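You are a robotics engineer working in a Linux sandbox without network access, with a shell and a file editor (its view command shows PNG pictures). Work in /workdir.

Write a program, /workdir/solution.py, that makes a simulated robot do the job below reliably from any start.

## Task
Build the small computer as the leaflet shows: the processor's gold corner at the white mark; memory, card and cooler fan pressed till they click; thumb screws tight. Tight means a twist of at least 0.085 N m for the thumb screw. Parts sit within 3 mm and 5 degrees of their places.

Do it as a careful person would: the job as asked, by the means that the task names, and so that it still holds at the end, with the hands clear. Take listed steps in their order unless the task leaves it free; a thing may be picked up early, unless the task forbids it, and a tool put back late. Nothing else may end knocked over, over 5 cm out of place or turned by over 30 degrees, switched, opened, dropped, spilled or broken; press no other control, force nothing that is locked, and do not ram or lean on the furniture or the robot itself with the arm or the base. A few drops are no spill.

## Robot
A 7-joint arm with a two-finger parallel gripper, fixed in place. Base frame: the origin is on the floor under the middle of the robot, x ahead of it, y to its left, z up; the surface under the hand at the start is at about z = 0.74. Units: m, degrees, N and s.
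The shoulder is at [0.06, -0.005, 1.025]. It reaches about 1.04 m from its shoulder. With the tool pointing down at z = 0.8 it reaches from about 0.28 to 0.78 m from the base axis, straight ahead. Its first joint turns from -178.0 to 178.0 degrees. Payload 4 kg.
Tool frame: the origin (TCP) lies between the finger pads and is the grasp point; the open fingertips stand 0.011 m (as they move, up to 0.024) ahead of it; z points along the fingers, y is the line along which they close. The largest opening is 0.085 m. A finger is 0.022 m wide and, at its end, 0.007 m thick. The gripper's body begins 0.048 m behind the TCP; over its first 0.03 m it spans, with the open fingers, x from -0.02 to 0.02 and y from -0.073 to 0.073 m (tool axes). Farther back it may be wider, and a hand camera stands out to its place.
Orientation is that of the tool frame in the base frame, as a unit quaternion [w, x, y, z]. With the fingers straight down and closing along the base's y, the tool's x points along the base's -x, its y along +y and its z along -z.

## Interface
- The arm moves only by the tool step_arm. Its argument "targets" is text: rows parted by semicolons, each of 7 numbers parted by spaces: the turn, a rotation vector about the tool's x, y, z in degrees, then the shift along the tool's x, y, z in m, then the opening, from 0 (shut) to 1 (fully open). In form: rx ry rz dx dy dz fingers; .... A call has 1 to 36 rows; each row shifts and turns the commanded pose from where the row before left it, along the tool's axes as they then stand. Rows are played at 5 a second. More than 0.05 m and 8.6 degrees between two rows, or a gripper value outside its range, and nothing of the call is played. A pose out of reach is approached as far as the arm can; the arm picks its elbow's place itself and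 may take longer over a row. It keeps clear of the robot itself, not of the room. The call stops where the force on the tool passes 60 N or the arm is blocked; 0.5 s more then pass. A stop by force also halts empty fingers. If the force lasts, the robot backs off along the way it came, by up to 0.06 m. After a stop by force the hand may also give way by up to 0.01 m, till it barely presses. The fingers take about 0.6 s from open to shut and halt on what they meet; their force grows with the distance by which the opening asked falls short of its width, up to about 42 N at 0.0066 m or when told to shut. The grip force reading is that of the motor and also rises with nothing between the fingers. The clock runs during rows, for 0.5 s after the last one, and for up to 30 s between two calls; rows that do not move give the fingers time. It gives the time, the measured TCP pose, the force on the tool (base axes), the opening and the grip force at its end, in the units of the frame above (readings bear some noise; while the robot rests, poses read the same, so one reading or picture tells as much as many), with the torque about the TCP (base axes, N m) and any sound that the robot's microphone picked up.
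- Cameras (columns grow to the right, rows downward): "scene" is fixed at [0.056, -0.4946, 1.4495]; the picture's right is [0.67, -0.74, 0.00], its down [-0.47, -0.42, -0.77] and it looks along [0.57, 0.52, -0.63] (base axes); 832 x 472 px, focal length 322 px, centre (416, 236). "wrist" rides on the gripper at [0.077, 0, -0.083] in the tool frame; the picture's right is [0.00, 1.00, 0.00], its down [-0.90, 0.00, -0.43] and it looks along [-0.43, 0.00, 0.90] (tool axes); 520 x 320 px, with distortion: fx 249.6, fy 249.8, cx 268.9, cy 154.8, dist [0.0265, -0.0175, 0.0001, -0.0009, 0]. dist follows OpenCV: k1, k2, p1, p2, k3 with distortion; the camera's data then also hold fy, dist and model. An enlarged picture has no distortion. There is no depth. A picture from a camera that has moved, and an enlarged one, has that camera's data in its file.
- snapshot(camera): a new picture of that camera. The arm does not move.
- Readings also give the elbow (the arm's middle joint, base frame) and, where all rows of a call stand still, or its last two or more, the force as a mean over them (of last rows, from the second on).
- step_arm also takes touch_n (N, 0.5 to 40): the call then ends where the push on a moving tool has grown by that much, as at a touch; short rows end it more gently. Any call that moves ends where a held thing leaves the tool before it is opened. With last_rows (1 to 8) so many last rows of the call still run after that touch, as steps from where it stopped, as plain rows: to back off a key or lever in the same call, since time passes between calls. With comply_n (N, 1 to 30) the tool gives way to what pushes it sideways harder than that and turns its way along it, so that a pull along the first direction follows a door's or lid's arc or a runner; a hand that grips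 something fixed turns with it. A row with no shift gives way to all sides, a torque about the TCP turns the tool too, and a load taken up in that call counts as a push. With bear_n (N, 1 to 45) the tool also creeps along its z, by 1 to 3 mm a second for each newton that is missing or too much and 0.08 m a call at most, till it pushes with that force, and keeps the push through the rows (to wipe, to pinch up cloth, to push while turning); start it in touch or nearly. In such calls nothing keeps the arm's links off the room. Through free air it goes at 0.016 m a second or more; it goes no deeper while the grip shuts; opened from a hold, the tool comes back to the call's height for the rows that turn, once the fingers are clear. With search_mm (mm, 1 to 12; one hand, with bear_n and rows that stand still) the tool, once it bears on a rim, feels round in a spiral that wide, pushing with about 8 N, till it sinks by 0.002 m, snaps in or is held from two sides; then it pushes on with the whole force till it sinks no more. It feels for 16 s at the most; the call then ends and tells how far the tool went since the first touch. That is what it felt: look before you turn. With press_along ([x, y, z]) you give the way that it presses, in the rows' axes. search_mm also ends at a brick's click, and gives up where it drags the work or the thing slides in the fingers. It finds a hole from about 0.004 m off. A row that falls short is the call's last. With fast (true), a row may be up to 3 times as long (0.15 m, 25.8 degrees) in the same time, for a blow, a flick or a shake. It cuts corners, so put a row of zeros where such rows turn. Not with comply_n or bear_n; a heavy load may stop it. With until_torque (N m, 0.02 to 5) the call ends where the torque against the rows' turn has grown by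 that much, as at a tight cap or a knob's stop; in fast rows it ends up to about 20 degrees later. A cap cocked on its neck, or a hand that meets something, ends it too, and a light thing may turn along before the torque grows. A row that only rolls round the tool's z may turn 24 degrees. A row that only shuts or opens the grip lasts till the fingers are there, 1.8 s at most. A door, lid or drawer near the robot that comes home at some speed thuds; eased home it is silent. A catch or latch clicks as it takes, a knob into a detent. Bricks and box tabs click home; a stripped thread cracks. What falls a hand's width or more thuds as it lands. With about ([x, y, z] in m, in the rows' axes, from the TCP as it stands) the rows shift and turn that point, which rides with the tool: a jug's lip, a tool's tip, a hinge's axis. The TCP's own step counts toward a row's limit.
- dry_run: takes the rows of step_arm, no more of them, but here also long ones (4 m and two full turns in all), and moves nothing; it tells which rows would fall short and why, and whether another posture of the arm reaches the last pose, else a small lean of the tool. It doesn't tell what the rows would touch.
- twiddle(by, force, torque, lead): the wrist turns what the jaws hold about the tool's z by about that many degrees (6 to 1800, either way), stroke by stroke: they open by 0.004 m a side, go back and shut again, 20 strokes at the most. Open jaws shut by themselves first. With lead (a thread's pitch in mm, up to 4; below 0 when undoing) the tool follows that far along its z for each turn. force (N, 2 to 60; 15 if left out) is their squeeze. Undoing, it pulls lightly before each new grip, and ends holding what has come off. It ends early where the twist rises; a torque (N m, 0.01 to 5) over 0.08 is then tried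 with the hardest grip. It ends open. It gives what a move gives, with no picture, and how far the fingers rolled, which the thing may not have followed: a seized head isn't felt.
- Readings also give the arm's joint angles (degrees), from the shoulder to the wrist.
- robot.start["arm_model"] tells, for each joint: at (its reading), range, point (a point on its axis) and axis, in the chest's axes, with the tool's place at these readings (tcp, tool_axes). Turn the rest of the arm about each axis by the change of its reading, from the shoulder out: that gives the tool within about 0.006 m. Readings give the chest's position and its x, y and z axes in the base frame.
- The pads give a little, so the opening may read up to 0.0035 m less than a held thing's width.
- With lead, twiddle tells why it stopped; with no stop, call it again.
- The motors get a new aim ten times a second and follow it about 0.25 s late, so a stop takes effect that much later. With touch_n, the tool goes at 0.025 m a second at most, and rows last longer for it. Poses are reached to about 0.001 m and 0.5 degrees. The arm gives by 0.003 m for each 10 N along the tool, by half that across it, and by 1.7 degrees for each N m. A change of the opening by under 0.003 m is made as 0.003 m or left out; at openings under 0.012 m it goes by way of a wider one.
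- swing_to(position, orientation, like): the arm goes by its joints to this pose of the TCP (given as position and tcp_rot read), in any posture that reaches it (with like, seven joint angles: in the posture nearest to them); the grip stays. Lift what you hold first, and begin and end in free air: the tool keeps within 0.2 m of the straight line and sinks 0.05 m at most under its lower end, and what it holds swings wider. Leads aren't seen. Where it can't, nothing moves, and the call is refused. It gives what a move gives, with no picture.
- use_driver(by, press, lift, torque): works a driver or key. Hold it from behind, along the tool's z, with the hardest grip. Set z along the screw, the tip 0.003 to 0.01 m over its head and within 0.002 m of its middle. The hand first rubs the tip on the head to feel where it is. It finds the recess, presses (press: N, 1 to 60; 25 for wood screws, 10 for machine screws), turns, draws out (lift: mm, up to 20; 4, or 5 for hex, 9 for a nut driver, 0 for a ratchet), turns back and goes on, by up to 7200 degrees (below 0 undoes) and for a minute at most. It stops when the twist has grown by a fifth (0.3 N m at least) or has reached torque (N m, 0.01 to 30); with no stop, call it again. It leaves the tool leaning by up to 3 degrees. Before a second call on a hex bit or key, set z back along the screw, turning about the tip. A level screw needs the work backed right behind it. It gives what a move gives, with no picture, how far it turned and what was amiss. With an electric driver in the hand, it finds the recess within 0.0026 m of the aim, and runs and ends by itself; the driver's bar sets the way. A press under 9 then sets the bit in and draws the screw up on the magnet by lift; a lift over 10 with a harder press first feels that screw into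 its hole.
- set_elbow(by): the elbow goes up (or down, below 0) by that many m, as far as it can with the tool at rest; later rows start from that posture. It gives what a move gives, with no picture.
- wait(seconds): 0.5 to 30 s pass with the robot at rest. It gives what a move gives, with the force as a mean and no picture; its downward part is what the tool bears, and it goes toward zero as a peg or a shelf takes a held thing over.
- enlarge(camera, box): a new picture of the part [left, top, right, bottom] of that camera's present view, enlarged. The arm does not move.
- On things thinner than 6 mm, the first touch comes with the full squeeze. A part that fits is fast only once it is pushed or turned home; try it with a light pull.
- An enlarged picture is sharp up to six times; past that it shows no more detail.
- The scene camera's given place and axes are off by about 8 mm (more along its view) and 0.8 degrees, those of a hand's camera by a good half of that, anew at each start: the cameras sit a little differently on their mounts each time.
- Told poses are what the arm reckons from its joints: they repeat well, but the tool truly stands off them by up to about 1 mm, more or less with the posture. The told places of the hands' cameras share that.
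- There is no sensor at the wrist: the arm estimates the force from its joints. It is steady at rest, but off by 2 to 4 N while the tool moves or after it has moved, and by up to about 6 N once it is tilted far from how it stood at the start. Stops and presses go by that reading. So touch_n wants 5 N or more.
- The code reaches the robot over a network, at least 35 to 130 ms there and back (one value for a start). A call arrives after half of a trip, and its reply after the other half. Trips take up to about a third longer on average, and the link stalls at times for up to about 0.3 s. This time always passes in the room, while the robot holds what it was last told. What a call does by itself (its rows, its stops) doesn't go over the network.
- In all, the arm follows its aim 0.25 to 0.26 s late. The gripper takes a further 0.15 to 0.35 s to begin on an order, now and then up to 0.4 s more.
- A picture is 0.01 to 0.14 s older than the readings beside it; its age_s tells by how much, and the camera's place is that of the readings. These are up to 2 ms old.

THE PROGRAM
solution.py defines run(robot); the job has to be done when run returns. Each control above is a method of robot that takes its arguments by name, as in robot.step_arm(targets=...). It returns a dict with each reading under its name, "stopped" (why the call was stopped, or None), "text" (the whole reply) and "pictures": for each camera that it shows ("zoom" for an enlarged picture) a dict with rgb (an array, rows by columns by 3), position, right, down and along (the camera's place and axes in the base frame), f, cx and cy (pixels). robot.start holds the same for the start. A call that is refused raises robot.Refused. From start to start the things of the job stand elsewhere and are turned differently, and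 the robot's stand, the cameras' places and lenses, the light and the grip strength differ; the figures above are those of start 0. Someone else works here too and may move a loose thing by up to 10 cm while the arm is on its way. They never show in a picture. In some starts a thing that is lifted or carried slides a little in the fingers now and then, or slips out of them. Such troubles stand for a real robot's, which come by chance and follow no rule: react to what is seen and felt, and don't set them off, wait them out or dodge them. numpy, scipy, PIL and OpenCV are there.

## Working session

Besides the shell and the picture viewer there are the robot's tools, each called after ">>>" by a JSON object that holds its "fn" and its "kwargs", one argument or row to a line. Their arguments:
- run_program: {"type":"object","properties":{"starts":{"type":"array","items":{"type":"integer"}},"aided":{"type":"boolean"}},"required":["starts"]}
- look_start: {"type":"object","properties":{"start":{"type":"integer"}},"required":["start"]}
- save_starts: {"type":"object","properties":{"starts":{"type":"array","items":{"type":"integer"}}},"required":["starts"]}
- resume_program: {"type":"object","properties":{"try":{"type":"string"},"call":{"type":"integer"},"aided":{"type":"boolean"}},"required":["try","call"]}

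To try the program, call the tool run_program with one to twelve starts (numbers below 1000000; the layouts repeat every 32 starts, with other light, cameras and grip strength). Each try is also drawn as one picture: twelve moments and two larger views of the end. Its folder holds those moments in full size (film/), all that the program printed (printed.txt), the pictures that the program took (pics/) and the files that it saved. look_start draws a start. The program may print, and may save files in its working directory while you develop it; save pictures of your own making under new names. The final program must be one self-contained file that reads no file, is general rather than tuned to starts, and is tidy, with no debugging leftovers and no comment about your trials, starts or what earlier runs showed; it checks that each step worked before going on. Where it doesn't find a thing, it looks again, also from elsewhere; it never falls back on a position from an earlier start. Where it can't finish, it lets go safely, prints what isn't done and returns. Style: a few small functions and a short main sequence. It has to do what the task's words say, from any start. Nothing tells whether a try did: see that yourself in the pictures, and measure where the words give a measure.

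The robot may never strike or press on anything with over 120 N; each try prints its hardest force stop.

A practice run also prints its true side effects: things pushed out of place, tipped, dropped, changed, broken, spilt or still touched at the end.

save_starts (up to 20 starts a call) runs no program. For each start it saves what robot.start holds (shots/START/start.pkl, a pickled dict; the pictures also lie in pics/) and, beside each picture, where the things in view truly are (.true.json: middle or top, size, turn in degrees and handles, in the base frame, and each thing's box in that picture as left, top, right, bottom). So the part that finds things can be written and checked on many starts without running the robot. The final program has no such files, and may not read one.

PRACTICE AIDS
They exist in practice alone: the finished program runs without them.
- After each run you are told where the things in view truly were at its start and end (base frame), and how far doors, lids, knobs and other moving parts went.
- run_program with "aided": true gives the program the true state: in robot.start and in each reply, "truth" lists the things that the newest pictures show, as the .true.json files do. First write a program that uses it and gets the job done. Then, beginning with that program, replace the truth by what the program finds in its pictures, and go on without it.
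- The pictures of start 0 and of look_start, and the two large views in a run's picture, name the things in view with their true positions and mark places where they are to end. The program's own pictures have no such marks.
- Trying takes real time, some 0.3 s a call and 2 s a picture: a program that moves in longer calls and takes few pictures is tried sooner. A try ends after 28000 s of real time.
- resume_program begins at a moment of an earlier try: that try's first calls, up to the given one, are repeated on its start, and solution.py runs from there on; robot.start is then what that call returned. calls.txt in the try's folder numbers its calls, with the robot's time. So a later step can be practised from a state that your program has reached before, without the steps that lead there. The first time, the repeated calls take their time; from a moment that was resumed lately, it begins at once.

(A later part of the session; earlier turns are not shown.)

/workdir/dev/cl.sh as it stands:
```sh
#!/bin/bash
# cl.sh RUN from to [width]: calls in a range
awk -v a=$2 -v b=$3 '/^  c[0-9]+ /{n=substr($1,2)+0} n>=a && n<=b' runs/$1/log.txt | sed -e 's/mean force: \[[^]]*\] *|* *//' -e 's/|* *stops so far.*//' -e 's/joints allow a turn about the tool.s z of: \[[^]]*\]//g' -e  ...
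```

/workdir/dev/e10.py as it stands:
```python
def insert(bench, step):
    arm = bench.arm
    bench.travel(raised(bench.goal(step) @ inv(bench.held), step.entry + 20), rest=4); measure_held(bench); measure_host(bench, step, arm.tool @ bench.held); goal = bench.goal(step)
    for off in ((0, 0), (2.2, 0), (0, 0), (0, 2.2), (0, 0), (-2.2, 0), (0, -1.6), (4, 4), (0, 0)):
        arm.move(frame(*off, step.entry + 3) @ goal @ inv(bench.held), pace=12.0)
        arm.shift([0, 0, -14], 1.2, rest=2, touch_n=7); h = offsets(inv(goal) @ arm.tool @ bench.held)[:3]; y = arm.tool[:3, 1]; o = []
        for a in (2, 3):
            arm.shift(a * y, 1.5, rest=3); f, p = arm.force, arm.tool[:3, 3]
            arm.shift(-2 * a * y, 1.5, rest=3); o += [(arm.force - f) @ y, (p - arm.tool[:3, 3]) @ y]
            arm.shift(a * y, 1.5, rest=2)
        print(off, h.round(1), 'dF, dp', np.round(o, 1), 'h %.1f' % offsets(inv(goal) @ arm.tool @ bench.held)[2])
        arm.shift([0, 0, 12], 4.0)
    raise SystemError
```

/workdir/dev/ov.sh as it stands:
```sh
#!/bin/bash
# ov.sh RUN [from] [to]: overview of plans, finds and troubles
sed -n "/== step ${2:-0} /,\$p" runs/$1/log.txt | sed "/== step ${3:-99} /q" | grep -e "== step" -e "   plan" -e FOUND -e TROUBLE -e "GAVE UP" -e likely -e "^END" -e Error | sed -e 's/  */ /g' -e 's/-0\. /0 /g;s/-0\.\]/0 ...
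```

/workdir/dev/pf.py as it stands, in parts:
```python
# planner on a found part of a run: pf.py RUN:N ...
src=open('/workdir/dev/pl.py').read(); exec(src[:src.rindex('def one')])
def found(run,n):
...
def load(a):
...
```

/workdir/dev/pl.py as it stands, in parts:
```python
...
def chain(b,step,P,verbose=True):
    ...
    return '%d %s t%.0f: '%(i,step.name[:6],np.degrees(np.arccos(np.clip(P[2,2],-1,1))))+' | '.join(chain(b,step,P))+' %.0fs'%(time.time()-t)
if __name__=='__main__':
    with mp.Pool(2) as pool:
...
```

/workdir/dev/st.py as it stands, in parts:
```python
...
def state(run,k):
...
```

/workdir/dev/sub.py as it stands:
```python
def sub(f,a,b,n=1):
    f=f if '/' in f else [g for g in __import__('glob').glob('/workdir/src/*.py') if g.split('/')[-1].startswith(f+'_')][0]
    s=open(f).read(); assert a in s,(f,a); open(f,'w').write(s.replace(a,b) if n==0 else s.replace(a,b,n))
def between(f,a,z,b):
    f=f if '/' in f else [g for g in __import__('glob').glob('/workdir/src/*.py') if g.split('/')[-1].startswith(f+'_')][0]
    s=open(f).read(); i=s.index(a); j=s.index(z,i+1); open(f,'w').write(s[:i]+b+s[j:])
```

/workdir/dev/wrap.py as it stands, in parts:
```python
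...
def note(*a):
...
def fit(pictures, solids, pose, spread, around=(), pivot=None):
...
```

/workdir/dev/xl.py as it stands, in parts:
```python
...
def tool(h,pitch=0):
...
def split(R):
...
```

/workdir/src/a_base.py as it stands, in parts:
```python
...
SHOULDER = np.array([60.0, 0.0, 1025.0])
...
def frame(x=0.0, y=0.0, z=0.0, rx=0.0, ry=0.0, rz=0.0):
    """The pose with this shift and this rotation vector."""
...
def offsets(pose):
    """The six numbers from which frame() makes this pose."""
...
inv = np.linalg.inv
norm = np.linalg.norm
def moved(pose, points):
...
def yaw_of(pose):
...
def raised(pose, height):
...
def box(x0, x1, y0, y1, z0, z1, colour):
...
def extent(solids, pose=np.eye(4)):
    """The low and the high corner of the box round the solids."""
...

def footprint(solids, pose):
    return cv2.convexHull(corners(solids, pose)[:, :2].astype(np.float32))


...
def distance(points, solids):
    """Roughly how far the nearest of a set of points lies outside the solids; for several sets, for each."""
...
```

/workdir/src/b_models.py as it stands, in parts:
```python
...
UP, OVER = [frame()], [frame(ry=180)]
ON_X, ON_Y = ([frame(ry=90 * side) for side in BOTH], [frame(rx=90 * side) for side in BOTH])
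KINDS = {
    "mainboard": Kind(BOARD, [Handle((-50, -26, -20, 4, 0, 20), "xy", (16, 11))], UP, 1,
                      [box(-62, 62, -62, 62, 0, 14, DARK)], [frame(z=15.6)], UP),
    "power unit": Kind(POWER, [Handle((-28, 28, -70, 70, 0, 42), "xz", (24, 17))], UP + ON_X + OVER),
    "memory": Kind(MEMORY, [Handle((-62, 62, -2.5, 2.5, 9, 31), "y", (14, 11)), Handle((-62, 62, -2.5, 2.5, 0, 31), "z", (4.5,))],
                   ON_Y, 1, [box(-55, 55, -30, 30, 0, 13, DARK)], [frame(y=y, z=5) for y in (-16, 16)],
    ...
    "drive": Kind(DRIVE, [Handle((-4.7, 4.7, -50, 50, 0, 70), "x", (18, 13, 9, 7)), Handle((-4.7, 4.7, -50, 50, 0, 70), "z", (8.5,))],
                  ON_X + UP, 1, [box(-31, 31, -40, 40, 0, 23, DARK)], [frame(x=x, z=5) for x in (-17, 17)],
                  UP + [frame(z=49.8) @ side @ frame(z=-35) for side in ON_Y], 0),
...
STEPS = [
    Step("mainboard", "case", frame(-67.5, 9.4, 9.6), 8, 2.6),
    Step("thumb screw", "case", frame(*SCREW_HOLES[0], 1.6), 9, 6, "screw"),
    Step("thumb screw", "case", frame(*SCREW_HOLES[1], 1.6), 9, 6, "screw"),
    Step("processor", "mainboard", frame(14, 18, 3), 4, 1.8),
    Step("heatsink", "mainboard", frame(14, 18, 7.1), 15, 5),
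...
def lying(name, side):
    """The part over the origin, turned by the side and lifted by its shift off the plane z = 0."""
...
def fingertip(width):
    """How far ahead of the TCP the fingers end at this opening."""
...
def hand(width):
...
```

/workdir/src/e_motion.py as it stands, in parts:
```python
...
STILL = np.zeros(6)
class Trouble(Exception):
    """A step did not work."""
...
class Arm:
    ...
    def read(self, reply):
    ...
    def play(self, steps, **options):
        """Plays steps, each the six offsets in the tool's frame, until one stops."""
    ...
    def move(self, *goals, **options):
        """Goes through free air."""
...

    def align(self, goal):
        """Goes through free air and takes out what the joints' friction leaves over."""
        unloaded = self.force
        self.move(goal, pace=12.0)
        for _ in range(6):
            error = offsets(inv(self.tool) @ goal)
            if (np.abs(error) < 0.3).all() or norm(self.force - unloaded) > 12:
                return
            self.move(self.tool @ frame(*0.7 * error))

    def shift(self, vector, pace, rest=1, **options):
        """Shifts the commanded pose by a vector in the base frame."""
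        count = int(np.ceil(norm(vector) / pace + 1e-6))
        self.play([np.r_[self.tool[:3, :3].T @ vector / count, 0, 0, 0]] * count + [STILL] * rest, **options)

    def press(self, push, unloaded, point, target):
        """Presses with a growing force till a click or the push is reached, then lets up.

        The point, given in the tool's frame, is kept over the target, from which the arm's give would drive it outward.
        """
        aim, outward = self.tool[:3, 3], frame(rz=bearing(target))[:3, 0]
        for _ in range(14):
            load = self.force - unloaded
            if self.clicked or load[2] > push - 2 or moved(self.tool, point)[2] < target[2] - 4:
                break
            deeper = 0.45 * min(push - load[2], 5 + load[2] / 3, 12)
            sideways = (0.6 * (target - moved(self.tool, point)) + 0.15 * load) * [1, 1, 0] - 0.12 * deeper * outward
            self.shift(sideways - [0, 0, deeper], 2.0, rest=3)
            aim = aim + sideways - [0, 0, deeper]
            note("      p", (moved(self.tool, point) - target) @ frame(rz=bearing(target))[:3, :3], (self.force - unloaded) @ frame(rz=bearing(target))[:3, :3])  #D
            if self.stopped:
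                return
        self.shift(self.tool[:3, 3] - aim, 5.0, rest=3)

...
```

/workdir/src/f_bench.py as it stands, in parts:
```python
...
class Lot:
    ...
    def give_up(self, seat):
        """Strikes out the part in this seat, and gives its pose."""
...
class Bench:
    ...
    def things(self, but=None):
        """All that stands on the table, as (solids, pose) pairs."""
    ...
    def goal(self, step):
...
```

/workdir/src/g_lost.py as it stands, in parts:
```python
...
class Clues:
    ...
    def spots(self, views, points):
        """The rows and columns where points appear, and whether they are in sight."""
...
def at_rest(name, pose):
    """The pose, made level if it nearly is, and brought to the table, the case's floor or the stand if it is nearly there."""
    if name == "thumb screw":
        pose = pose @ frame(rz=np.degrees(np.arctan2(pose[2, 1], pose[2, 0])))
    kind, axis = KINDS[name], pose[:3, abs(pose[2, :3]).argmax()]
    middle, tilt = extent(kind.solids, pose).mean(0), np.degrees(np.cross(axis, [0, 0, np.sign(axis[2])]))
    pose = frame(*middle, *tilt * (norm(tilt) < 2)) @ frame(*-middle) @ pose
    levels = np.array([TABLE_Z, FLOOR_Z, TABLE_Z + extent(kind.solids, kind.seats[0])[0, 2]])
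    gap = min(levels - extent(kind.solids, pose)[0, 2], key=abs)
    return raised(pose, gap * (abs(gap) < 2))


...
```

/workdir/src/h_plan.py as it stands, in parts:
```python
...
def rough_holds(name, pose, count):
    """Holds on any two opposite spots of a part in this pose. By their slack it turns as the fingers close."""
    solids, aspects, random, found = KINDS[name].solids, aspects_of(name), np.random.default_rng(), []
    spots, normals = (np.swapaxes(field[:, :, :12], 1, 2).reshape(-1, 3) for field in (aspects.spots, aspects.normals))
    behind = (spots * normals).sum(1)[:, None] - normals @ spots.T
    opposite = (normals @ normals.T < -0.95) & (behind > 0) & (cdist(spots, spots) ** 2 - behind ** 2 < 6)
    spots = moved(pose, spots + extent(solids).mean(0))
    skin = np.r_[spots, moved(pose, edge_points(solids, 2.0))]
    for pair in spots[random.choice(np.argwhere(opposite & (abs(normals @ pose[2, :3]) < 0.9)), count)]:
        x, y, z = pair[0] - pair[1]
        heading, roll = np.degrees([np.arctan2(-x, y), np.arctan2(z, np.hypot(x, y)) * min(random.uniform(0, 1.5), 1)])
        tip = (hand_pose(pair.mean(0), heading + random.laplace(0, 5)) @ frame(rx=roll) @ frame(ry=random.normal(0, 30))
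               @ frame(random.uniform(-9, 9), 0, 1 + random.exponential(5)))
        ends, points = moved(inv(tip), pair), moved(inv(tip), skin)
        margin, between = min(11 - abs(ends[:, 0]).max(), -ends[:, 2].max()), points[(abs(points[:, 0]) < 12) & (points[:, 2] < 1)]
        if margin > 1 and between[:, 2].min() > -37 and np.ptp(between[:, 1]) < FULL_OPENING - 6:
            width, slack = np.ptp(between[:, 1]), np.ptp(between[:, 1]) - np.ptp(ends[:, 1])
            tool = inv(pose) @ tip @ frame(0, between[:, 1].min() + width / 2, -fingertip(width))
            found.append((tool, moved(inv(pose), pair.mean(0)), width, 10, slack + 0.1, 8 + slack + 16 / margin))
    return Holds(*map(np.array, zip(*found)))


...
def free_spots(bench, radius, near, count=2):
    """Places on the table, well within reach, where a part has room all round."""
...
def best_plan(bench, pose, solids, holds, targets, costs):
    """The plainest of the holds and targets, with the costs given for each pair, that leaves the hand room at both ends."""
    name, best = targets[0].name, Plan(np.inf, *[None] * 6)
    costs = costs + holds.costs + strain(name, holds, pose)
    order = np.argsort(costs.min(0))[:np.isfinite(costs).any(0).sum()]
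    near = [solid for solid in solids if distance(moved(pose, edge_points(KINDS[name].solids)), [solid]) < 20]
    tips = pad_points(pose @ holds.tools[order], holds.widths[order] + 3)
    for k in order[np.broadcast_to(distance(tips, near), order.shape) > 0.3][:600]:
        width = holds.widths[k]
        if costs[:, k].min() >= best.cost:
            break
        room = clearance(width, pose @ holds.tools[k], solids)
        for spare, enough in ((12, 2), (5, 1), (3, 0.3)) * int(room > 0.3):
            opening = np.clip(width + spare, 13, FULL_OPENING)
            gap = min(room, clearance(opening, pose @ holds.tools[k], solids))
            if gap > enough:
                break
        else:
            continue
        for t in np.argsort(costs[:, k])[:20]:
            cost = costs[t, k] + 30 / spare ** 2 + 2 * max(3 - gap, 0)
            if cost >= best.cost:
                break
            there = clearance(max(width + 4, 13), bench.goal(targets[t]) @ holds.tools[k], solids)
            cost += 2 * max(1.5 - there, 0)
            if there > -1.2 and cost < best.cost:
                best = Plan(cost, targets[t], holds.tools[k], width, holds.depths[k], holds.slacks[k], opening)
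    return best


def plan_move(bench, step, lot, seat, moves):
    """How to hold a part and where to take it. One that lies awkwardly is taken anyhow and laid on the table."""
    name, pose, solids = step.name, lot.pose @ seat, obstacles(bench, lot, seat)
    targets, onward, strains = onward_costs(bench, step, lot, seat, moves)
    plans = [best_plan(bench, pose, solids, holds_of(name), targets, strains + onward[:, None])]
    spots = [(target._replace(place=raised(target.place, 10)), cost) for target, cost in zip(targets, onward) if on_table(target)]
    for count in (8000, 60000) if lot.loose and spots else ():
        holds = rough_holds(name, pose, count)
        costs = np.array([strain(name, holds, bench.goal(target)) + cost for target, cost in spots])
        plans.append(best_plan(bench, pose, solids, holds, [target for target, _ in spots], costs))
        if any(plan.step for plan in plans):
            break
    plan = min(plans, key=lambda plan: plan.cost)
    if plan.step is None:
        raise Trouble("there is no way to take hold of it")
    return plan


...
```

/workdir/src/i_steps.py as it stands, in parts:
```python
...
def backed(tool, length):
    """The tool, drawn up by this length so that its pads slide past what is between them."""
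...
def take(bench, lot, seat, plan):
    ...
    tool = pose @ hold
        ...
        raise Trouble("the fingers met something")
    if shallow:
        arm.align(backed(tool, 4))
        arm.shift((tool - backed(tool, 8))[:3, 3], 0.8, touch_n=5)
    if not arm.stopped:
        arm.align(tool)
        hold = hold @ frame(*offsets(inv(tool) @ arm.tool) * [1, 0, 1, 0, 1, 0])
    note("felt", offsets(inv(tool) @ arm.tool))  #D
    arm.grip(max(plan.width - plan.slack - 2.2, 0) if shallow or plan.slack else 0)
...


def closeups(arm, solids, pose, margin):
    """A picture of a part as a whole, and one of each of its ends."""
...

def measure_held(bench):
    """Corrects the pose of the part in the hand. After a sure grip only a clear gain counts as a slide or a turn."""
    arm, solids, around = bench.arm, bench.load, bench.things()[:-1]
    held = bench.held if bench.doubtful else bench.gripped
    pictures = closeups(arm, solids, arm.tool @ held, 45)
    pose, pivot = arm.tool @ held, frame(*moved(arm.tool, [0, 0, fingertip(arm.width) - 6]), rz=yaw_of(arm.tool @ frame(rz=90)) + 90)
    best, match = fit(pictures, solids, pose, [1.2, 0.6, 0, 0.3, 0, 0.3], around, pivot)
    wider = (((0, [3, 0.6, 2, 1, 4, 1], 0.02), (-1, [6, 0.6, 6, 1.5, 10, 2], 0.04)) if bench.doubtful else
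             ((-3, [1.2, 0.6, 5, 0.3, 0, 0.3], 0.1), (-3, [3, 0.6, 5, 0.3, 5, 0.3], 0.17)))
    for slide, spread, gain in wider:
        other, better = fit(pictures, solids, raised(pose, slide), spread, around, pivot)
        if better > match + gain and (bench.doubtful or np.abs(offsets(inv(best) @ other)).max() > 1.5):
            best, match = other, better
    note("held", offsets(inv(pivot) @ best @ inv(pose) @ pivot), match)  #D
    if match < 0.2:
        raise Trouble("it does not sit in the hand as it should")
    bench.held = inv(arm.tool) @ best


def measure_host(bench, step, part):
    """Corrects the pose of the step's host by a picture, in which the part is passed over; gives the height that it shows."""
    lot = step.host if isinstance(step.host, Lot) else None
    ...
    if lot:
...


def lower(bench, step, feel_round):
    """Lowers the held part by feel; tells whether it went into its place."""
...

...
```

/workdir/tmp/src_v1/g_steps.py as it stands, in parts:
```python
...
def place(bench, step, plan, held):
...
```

```bash
cd /workdir; for n in processor mainboard cooler heatsink card; do echo -n "$n: "; W=2000 python dev/dp.py $n 018 022 024 025 028 | python -c "
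import sys,re
o=[]
for l in sys.stdin:
    v=[m[1]+m[2] for m in re.finditer(r'(d|s)e\([^ ]+ [^ ]+ ([^)]*)\)',l)]
    if v: o.append(','.join(v[:5]).replace('d',''))
print(' '.join(o))"; done
```

```text
processor: 1.0 0.6 1.1 1.2 2.1,1.9,1.8 4.6,4.9,4.5,4.7,4.5 1.0 1.9 1.1 1.3 1.3 1.4 0.6 0.4 0.5 0.5 1.3 0.8 0.3 0.6 0.6 0.7 5.1,s4.3,1.9,s1.9,1.9 1.1 1.2 0.5 0.9
mainboard: 3.5 1.5 1.4 0.8 0.6 0.1 0 0.4 0.2 1.4 7.3 0.2 0.8 0.7 0.9 0.5 0.7 0.7 1.6 8.4 0.5 0.8 1.1 0.6 0.6 0.2 5.0,s4.3 0.5 1.0
cooler: 1.8 1.3 1.9 1.1 1.4 1.9 0.1 1.8 0.7 1.3 1.9 1.4 -0.4 1.4 1.1 1.6 1.9 2.1 2.0 1.9 1.6 1.6 2.0 1.8 2.0
heatsink: -0.8 0.4 0.7 0.2 0.9 0.9 0.2 1.5 0.7 0.9 1.0 0.6 -1.4 0.4 0.6 1.4 1.3 0.8 0.7 0.7 1.4 0.5 0.8 1.5 0.9 0.9
card: 1.8 1.2 1.2 1.2 1.4 1.1 1.7 1.3 1.0 1.5 0.9 1.2 1.7 1.1 8.5,6.7,6.4,6.6,6.5 6.2,3.4 1.0 8.1,5.7,5.6,5.7,5.5 1.4 1.7 1.1 1.7 1.6 1.7 1.4 2.6
```

```bash
cd /workdir && dev/cl.sh 028_start4 50 68 150 | grep -v "go<move<align" | head -24
```

```text
 c50 85s grip<take 3 [293.8 629.9 785.5] F [-1.4 -2.0 -0.9] w 24.1 g 45.8 
 c51 88s shift<take 8 [293.8 629.7 810.8] F [0.6 -2.2 -7.1] w 24.1 g 46.0 
 c52 92s go<travel<insert 17 [429.9 448.5 814.5] F [0.4 -1.7 -4.9] w 24.1 g 46.2 
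 fit#42 measure_held d [-0.02 0.11 0.05 0 -0.08 0.27] m 0.74
 fit#43 measure_held d [-0.03 0.14 3.13 0 -0.02 0.25] m 0.74
 fit#44 measure_held d [-0.03 0.14 3.14 0.06 -0.03 0.25] m 0.74
held [-0.07 0 0. -0.08 0. 0.27] 0.74
 fit#45 measure_host d [-0.11 1.1 0.02 0 0 -0.1 ] m 0.79
 c60 105s shift<lower<insert 14 t7 [430.1 448.7 791.3] F [-0.2 -2.5 -2.4] w 24.1 g 45.3 STOP stopped in row 9: TOUCH
depth [ 0.02 0.88 5.02 0.11 -0.1 0.05]
 c61 123s lower<insert<insert 4 {'bear_n': 10 'search_mm': 3} [430.3 448.1 790.1] F [-4.6 0.6 0.5] w 24.1 g 46.1 | the tool went since the first touch
searched [ 0.95 0.49 4.27 -1.42 -1.08 1.03] None
 c62 124s grip<release 3 [430.3 448. 790.1] F [0.6 -2.1 0.6] w 28.4 g 0.1 
 c63 126s go<release 7 [432.8 446.3 817.2] F [-0.5 0.3 -3.3] w 28.4 g 0.0 
 c64 128s go<move<check 6 [433. 445.6 862.2] F [-1.2 -3.6 -1.5] w 85.3 g 0.1 
 fit#46 measure_host d [ 0.32 -0.15 0.27 0. 0. 0.28] m 0.78
 fit#47 check d [ 0.48 -0.04 0. 0 0 0.05] m 0.78
 fit#48 check d [ 0.41 0.14 -2.56 0.13 0.11 0.03] m 0.79
result [ 0.48 -0.04 0. 0 0 0.05] 0.78 askew [0.41 0.14 0.44 0.13 0.11 0.03] 0.79
== step 1 thumb screw after call 68
```

```bash
cd /workdir && cat > tmp/ed.py <<'E'
exec(open('/workdir/dev/sub.py').read())
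sub('g','np.arctan2(pose[2, 1], pose[2, 0])','np.arctan2(-pose[2, 1], -pose[2, 0])')
between('e','    def align','    def shift','''    def align(self, goal):
        """Goes through free air and takes out most of what the joints' friction leaves over."""
        unloaded = self.force
        self.move(goal, pace=12.0)
        for _ in range(4):
            error = offsets(inv(self.tool) @ goal)
            if (np.abs(error) < 0.5).all() or norm(self.force - unloaded) > 12:
                return
            self.move(self.tool @ frame(*0.6 * error))

''')
sub('e','''    def press(self''','''    def is_caught(self):
        """Tries whether what the fingers hold is kept from moving along their closing line."""
        across = self.tool[:3, 1]
        self.shift(3 * across, 1.5, rest=3)
        start = self.tool
        self.shift(-6 * across, 1.5, rest=3)
        travel = (start - self.tool)[:3, 3] @ across
        self.shift(3 * across, 1.5, rest=2)
        note("travel", travel)  #D
        return travel < 3

    def press(self''')
sub('e','for _ in range(14):','for _ in range(16):')
sub('e','5 + load[2] / 3, 12)','5 + load[2] / 3, 9)')
sub('e','self.shift(sideways - [0, 0, deeper], 2.0, rest=3)','self.shift(sideways - [0, 0, deeper], 1.2, rest=3)')
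sub('b','9, 6, "screw"','9, 7.2, "screw"',0)
sub('b','frame(14, 18, 3), 4, 1.8)','frame(14, 18, 3), 4, 2.6)')
sub('a','''def footprint''','''def middle_of(solids):
    return extent(solids).mean(0)


def footprint''')
between('i','    if shallow:\n        arm.align(backed','    note("felt"','''    if shallow:
        arm.align(backed(tool, 4))
        arm.shift((tool - backed(tool, 12))[:3, 3], 0.8, touch_n=5)
    if not shallow or arm.tool[2, 3] < tool[2, 3] - 3:
        arm.align(tool)
        hold = hold @ frame(*offsets(inv(tool) @ arm.tool) * [1, 0, 1, 0, 1, 0])
''')
between('i','def measure_held','def measure_host','''def measure_held(bench):
    """Corrects the pose of the part in the hand. Only a clear gain counts as a slide or a turn in the fingers."""
    arm, solids, around = bench.arm, bench.load, bench.things()[:-1]
    pictures = closeups(arm, solids, arm.tool @ bench.held, 45)
    pose = arm.tool @ bench.gripped
    pivot = frame(*moved(arm.tool, [0, 0, fingertip(arm.width) - 6]), rz=yaw_of(arm.tool @ frame(rz=90)) + 90)
    best, match = fit(pictures, solids, pose, [1.2, 0.6, 0, 0, 0, 0.3], around, pivot)
    guesses = [(raised(pose, -3), [1.2, 0.6, 5, 0, 0, 0.3], 0.1), (raised(arm.tool @ bench.held, -2), [3, 0.6, 5, 0, 5, 0.3], 0.17)]
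    if bench.doubtful:
        guesses = [(pose, [2, 0.6, 0, 0, 4, 1], 0.04), *guesses, (arm.tool @ bench.held, [6, 0.6, 6, 1, 12, 2], 0.12)]
    for guess, spread, gain in guesses:
        other, better = fit(pictures, solids, guess, spread, around, pivot)
        if better > match + gain and np.abs(offsets(inv(best) @ other)).max() > 1.5:
            best, match = other, better
    note("held", offsets(inv(pivot) @ best @ inv(pose) @ pivot), match)  #D
    if match < 0.2:
        raise Trouble("it does not sit in the hand as it should")
    bench.held = inv(arm.tool) @ best


''')
between('i','def lower','def insert','''def height_over(bench, step):
    """How far the held part's middle is over its place."""
    return moved(bench.arm.tool @ bench.held - bench.goal(step), middle_of(bench.load))[2]


def has_entered(bench, step, unloaded):
    """Whether the lowered part is in its place. One that has to click is pressed first, and has to give way where it is snug."""
    arm, height = bench.arm, height_over(bench, step)
    if step.fastening == "click" and height < step.seated + step.snug:
        arm.press(30, unloaded, bench.held[:3, 3], bench.goal(step)[:3, 3])
        note("then", offsets(inv(bench.goal(step)) @ arm.tool @ bench.held))  #D
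    if height_over(bench, step) > min(step.seated, height - step.snug + 2):
        return arm.clicked
    return not step.fastening or arm.clicked or arm.is_caught()


def lower(bench, step, feel_round):
    """Lowers the held part by feel; tells whether it went into its place."""
    arm = bench.arm
    arm.clicked, unloaded = False, arm.force
    arm.shift([0, 0, -height_over(bench, step) - 2.5], 1.2, rest=2, touch_n=7)
    note("depth", offsets(inv(bench.goal(step)) @ arm.tool @ bench.held))  #D
    entered = has_entered(bench, step, unloaded)
    if entered or not feel_round:
        return entered
    arm.play([STILL] * 4, bear_n=10, search_mm=3, press_along=(-arm.tool[2, :3]).tolist())
    arm.shift(0.5 * (arm.force - unloaded) * (not arm.stopped), 3.0, rest=2)
    note("searched", offsets(inv(bench.goal(step)) @ arm.tool @ bench.held))  #D
    if isinstance(step.host, Lot):
        measure_held(bench)
    return has_entered(bench, step, unloaded)


''')
# planner
sub('h','''@ frame(rx=roll) @ frame(ry=random.normal(0, 30))
               @ frame(''','''@ frame(rx=roll + random.laplace(0, 3))
               @ frame(ry=random.normal(0, 30)) @ frame(''')
sub('h','''    for k in order[np.broadcast_to(distance(tips, near), order.shape) > 0.3][:600]:
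''','''    order = order[np.broadcast_to(distance(tips, near), order.shape) > 0.3]
    for k in order[np.unique(np.geomspace(1, len(order) + 1, 1500).astype(int))[:-1] - 1]:
''')
sub('h','''    for count in (8000''','''    spots += [(target._replace(place=raised(lying(name, frame(*-pose[:3, 3]) @ pose), 10)), 200) for target, _ in spots[::5]]
    for count in (8000''')
import re,glob
for f in glob.glob('/workdir/src/[b-z]_*.py'):
    s=open(f).read(); t=re.sub(r'extent\(((?:KINDS\[name\]\.)?solids)\)\.mean\(0\)',r'middle_of(\1)',s); open(f,'w').write(t)
E
python tmp/ed.py; OMP_NUM_THREADS=1 python dev/pf.py 028_start7:2 028_start7:22 028_start7:30 7 16 21 57 62 2>&1 | cut -c1-200 | tail -10; dev/ov.sh 028_start9 8 9 150 | grep -v likely | cut -c1-140 | head -16
```

```text
028_start7:2 memory: ROUGH10 c92 table w32 d10 11>14 +y | c61 stand w31 d4 45>45 -x | c15 GOAL w5 d14 45>45 11s
028_start7:22 thumb : ROUGH4 c82 table w16 d10 4>4 -x | c47 stand w14 d12 45>45 +z | c7 GOAL w14 d9 0>0 11s
028_start7:30 drive: ROUGH0 c231 table w70 d10 38>38 -x | ROUGH0 c216 table w70 d10 22>22 -x | ROUGH1 c217 table w70 d10 23>23 -x | ROUGH1 c216 table w70 d10 20>20 -x | ROUGH2 c215 table w71 d10 15>15
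7 thumb : c66 table w30 d11 30>30 -x | c47 stand w14 d12 45>45 +z | c7 GOAL w14 d9 0>0 10s
16 thumb : ROUGH1 c66 table w29 d10 19>19 -x | c47 stand w14 d12 45>45 +z | c7 GOAL w14 d9 0>0 8s
21 thumb : ROUGH9 c79 table w30 d10 16>16 -x | c48 stand w14 d12 37>53 +z | c7 GOAL w14 d9 0>0 9s
57 thumb : ROUGH1 c79 table w15 d10 23>23 -x | c47 stand w14 d12 45>45 +z | c7 GOAL w14 d9 0>0 9s
62 thumb : ROUGH15 c86 table w22 d10 8>8 -x | c47 stand w14 d12 45>45 +z | c7 GOAL w14 d9 0>0 10s
== step 8 memory after call 341 cpu 80
 plan mainboard hold [0 0 44.95] [0 0 -1] lean 0 0 [5 11 0 17] cost 9 cpu 0.7
TROUBLE Slippedit slipped out of the fingers call 357
 FOUND 1 memory [200 -39 8] up [-0.2 -0.97 0.12] m 0.75 true off [1.1 -0.2 -0.2] tilt 82 83 yaw -11.0 -11
 plan STAND [-1 0 0] hold [-32.89 -18.21 15.5 ] [0.87 0.5 0 ] lean 49 30 [31 4.5 0 43 ] cost 49 cpu 2.7
TROUBLE Slippedit slipped out of the fingers call 398
 FOUND 2 memory [213 -41 2] up [0 -0.87 -0.49] m 0.81 true off [0.6 0.4 0.4] tilt 119 119 yaw 9.0 9
 plan TABLE [0 -1 0] hold [13.08 -22.65 -6.25] [0.32 0.82 0.47] lean 19 35 [13.21 10 10.6 16.21] cost 100 cpu 1.6
TROUBLE Troublethe fingers did not close on it call 425
 FOUND 3 memory [208 -36 0] up [0 -0.93 -0.37] m 0.8 true off [0.6 0.1 -0.3] tilt 112 112 yaw 9.0 9
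 plan TABLE [0 -1 0] hold [26.83 -18.97 10.16] [0.21 0.94 0.28] lean 13 20 [31.35 10 1.3 36.35] cost 88 cpu 2.1
TROUBLE Slippedit slipped out of the fingers call 459
 FOUND 4 memory [206 -33 -6] up [0 -1 -0.01] m 0.76 true off [0.7 0.2 -0.3] tilt 90 90 yaw 11.0 11
 plan STAND [-1 0 0] hold [28.77 -19.86 15.5 ] [0.79 0.61 0 ] lean 52 37 [31 4.5 0 36 ] cost 57 cpu 1.9
 FOUND 5 memory [236 -16 4] up [0.15 0.99 -0.04] m 0.72 true off [1  -0.3 -0.2] tilt 90 92 yaw -102.0 -102
 plan STAND [1 0 0] hold [1.23 19.86 15.5 ] [-0.79 -0.61 0 ] lean 44 37 [31 4.5 0 43 ] cost 60 cpu 1.7
```

```bash
cd /workdir && python - <<'E'
exec(open('/workdir/dev/sub.py').read())
sub('b','ON_X + UP, 1, [box(-31','ON_X + UP + ON_Y, 1, [box(-31')
E
cat > dev/pl3.py <<'E'
# every part on every awkward side on all known benches
src=open('/workdir/dev/pl.py').read(); exec(src[:src.rindex('def one')])
RUNS={}
for f in sorted(glob.glob('/workdir/runs/0[2-9]*_start*/state01.pkl')): RUNS[int(f.split('start')[1].split('/')[0])%32]=f.split('/')[-2]
def bench_at(run,k):
    b=state(run,1)
    for j,s in enumerate(STEPS[1:k+1],1):
        lot=next(l for l in b.lots if l.name==s.name and l.seats); lot.give_up(min(lot.seats,key=lambda seat:norm((lot.pose@seat)[:3,3]-SHOULDER)))
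        if j<k: b.built.append((s.name,KINDS[s.name].solids,inv(b.case)@b.goal(s)))
    return b,STEPS[k]
CASES={'screw':(1,frame(ry=90)),'cpu':(3,OVER[0]),'sink':(4,OVER[0]),'cooler':(5,OVER[0]),'card0':(6,ON_X[0]),'card1':(6,ON_X[1]),'mem0':(7,ON_Y[0]),'mem1':(7,ON_Y[1]),'mem2':(8,ON_Y[0]),'psu':(9,ON_X[0]),'cage':(10,ON_X[0]),'fan0':(12,ON_Y[0]),'fan1':(12,ON_Y[1]),'drv0':(13,ON_X[0]),'drv1':(14,ON_X[1])}
def two(a):
    s,c=a; k,side=CASES[c]
    try: b,step=bench_at(RUNS[s],k)
    except Exception as e: return s,c,['?']
    spot=list(free_spots(b,60,b.case[:3,3],1))[0]; return s,c,chain(b,step,at_rest(step.name,frame(*spot,rz=37*s)@lying(step.name,side)))
if __name__=='__main__':
    names=sys.argv[1:] or list(CASES)
    with mp.Pool(2) as pool: R=pool.map(two,[(s,c) for c in names for s in sorted(RUNS)],1)
    for c in names: print('%-7s'%c,' '.join('%d:%s'%(s,len(o) if 'GOAL' in o[-1] else o[-1]) for s,d,o in R if d==c))
    pickle.dump(R,open('/workdir/tmp/pl3.pkl','wb'))
E
time OMP_NUM_THREADS=1 timeout 570 python dev/pl3.py screw cpu card0 card1 mem0 mem1 drv1 2>&1 | tail -12 | cut -c1-200
```

```text
screw   0:3 1:3 2:3 3:2 4:2 5:3 6:2 7:2 8:3 9:3 10:3 11:2 12:3 13:2 14:3 15:2 16:2 17:2
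cpu     0:2 1:2 2:2 3:2 4:4 5:3 6:2 7:2 8:2 9:2 10:2 11:2 12:2 13:2 14:LOOP 15:2 16:3 17:3
card0   0:2 1:2 2:2 3:2 4:2 5:2 6:2 7:3 8:2 9:2 10:2 11:2 12:2 13:2 14:2 15:3 16:3 17:3
card1   0:4 1:4 2:4 3:4 4:4 5:4 6:4 7:4 8:4 9:4 10:5 11:3 12:4 13:4 14:4 15:4 16:4 17:4
mem0    0:2 1:2 2:2 3:2 4:2 5:2 6:2 7:2 8:2 9:2 10:2 11:2 12:2 13:2 14:2 15:2 16:2 17:2
mem1    0:2 1:2 2:2 3:2 4:2 5:2 6:2 7:2 8:2 9:2 10:2 11:2 12:2 13:2 14:2 15:2 16:2 17:2
drv1    0:2 1:2 2:3 3:2 4:3 5:2 6:3 7:3 8:3 9:2 10:2 11:2 12:2 13:2 14:2 15:2 16:3 17:2
real	6m4.684s
user	11m37.824s
sys	0m9.212s
```

```bash
cd /workdir && ls && wc -l src/* && cat build.sh
```

```text
build.sh
dev
pics
runs
shots
solution.py
src
start0
tmp
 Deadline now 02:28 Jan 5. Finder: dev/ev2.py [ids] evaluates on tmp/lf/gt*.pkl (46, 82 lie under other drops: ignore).
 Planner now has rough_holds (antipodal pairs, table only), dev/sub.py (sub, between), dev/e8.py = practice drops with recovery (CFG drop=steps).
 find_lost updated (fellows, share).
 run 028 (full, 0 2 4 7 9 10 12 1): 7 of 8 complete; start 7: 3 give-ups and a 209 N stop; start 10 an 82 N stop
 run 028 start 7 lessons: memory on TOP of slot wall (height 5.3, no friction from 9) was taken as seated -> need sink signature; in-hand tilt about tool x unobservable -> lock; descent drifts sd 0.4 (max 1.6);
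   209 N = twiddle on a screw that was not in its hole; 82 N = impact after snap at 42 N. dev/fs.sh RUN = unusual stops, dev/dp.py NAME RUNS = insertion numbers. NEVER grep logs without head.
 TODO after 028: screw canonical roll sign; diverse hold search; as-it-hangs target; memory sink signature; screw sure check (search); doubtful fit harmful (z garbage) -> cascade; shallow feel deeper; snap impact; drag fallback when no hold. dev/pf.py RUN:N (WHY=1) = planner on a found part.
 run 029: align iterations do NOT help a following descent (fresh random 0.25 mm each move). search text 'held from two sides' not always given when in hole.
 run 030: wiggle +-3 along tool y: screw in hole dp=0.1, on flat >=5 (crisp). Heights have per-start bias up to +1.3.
  122 src/a_base.py
  189 src/b_models.py
  202 src/c_vision.py
   95 src/d_detect.py
  198 src/e_motion.py
  195 src/f_bench.py
  285 src/g_lost.py
  210 src/h_plan.py
  333 src/i_steps.py
 1829 total
#!/bin/bash
# build.sh final | build.sh '{cfg}' [experiment.py]
cd /workdir; cat src/[a-z]_*.py > solution.py
if [ "$1" != final ]; then echo "CFG = ${1:-dict()}" >> solution.py; cat dev/wrap.py $2 >> solution.py; else sed -i '/#D$/d' solution.py; fi
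python -c "import ast;ast.parse(open('solution.py').read())"
```

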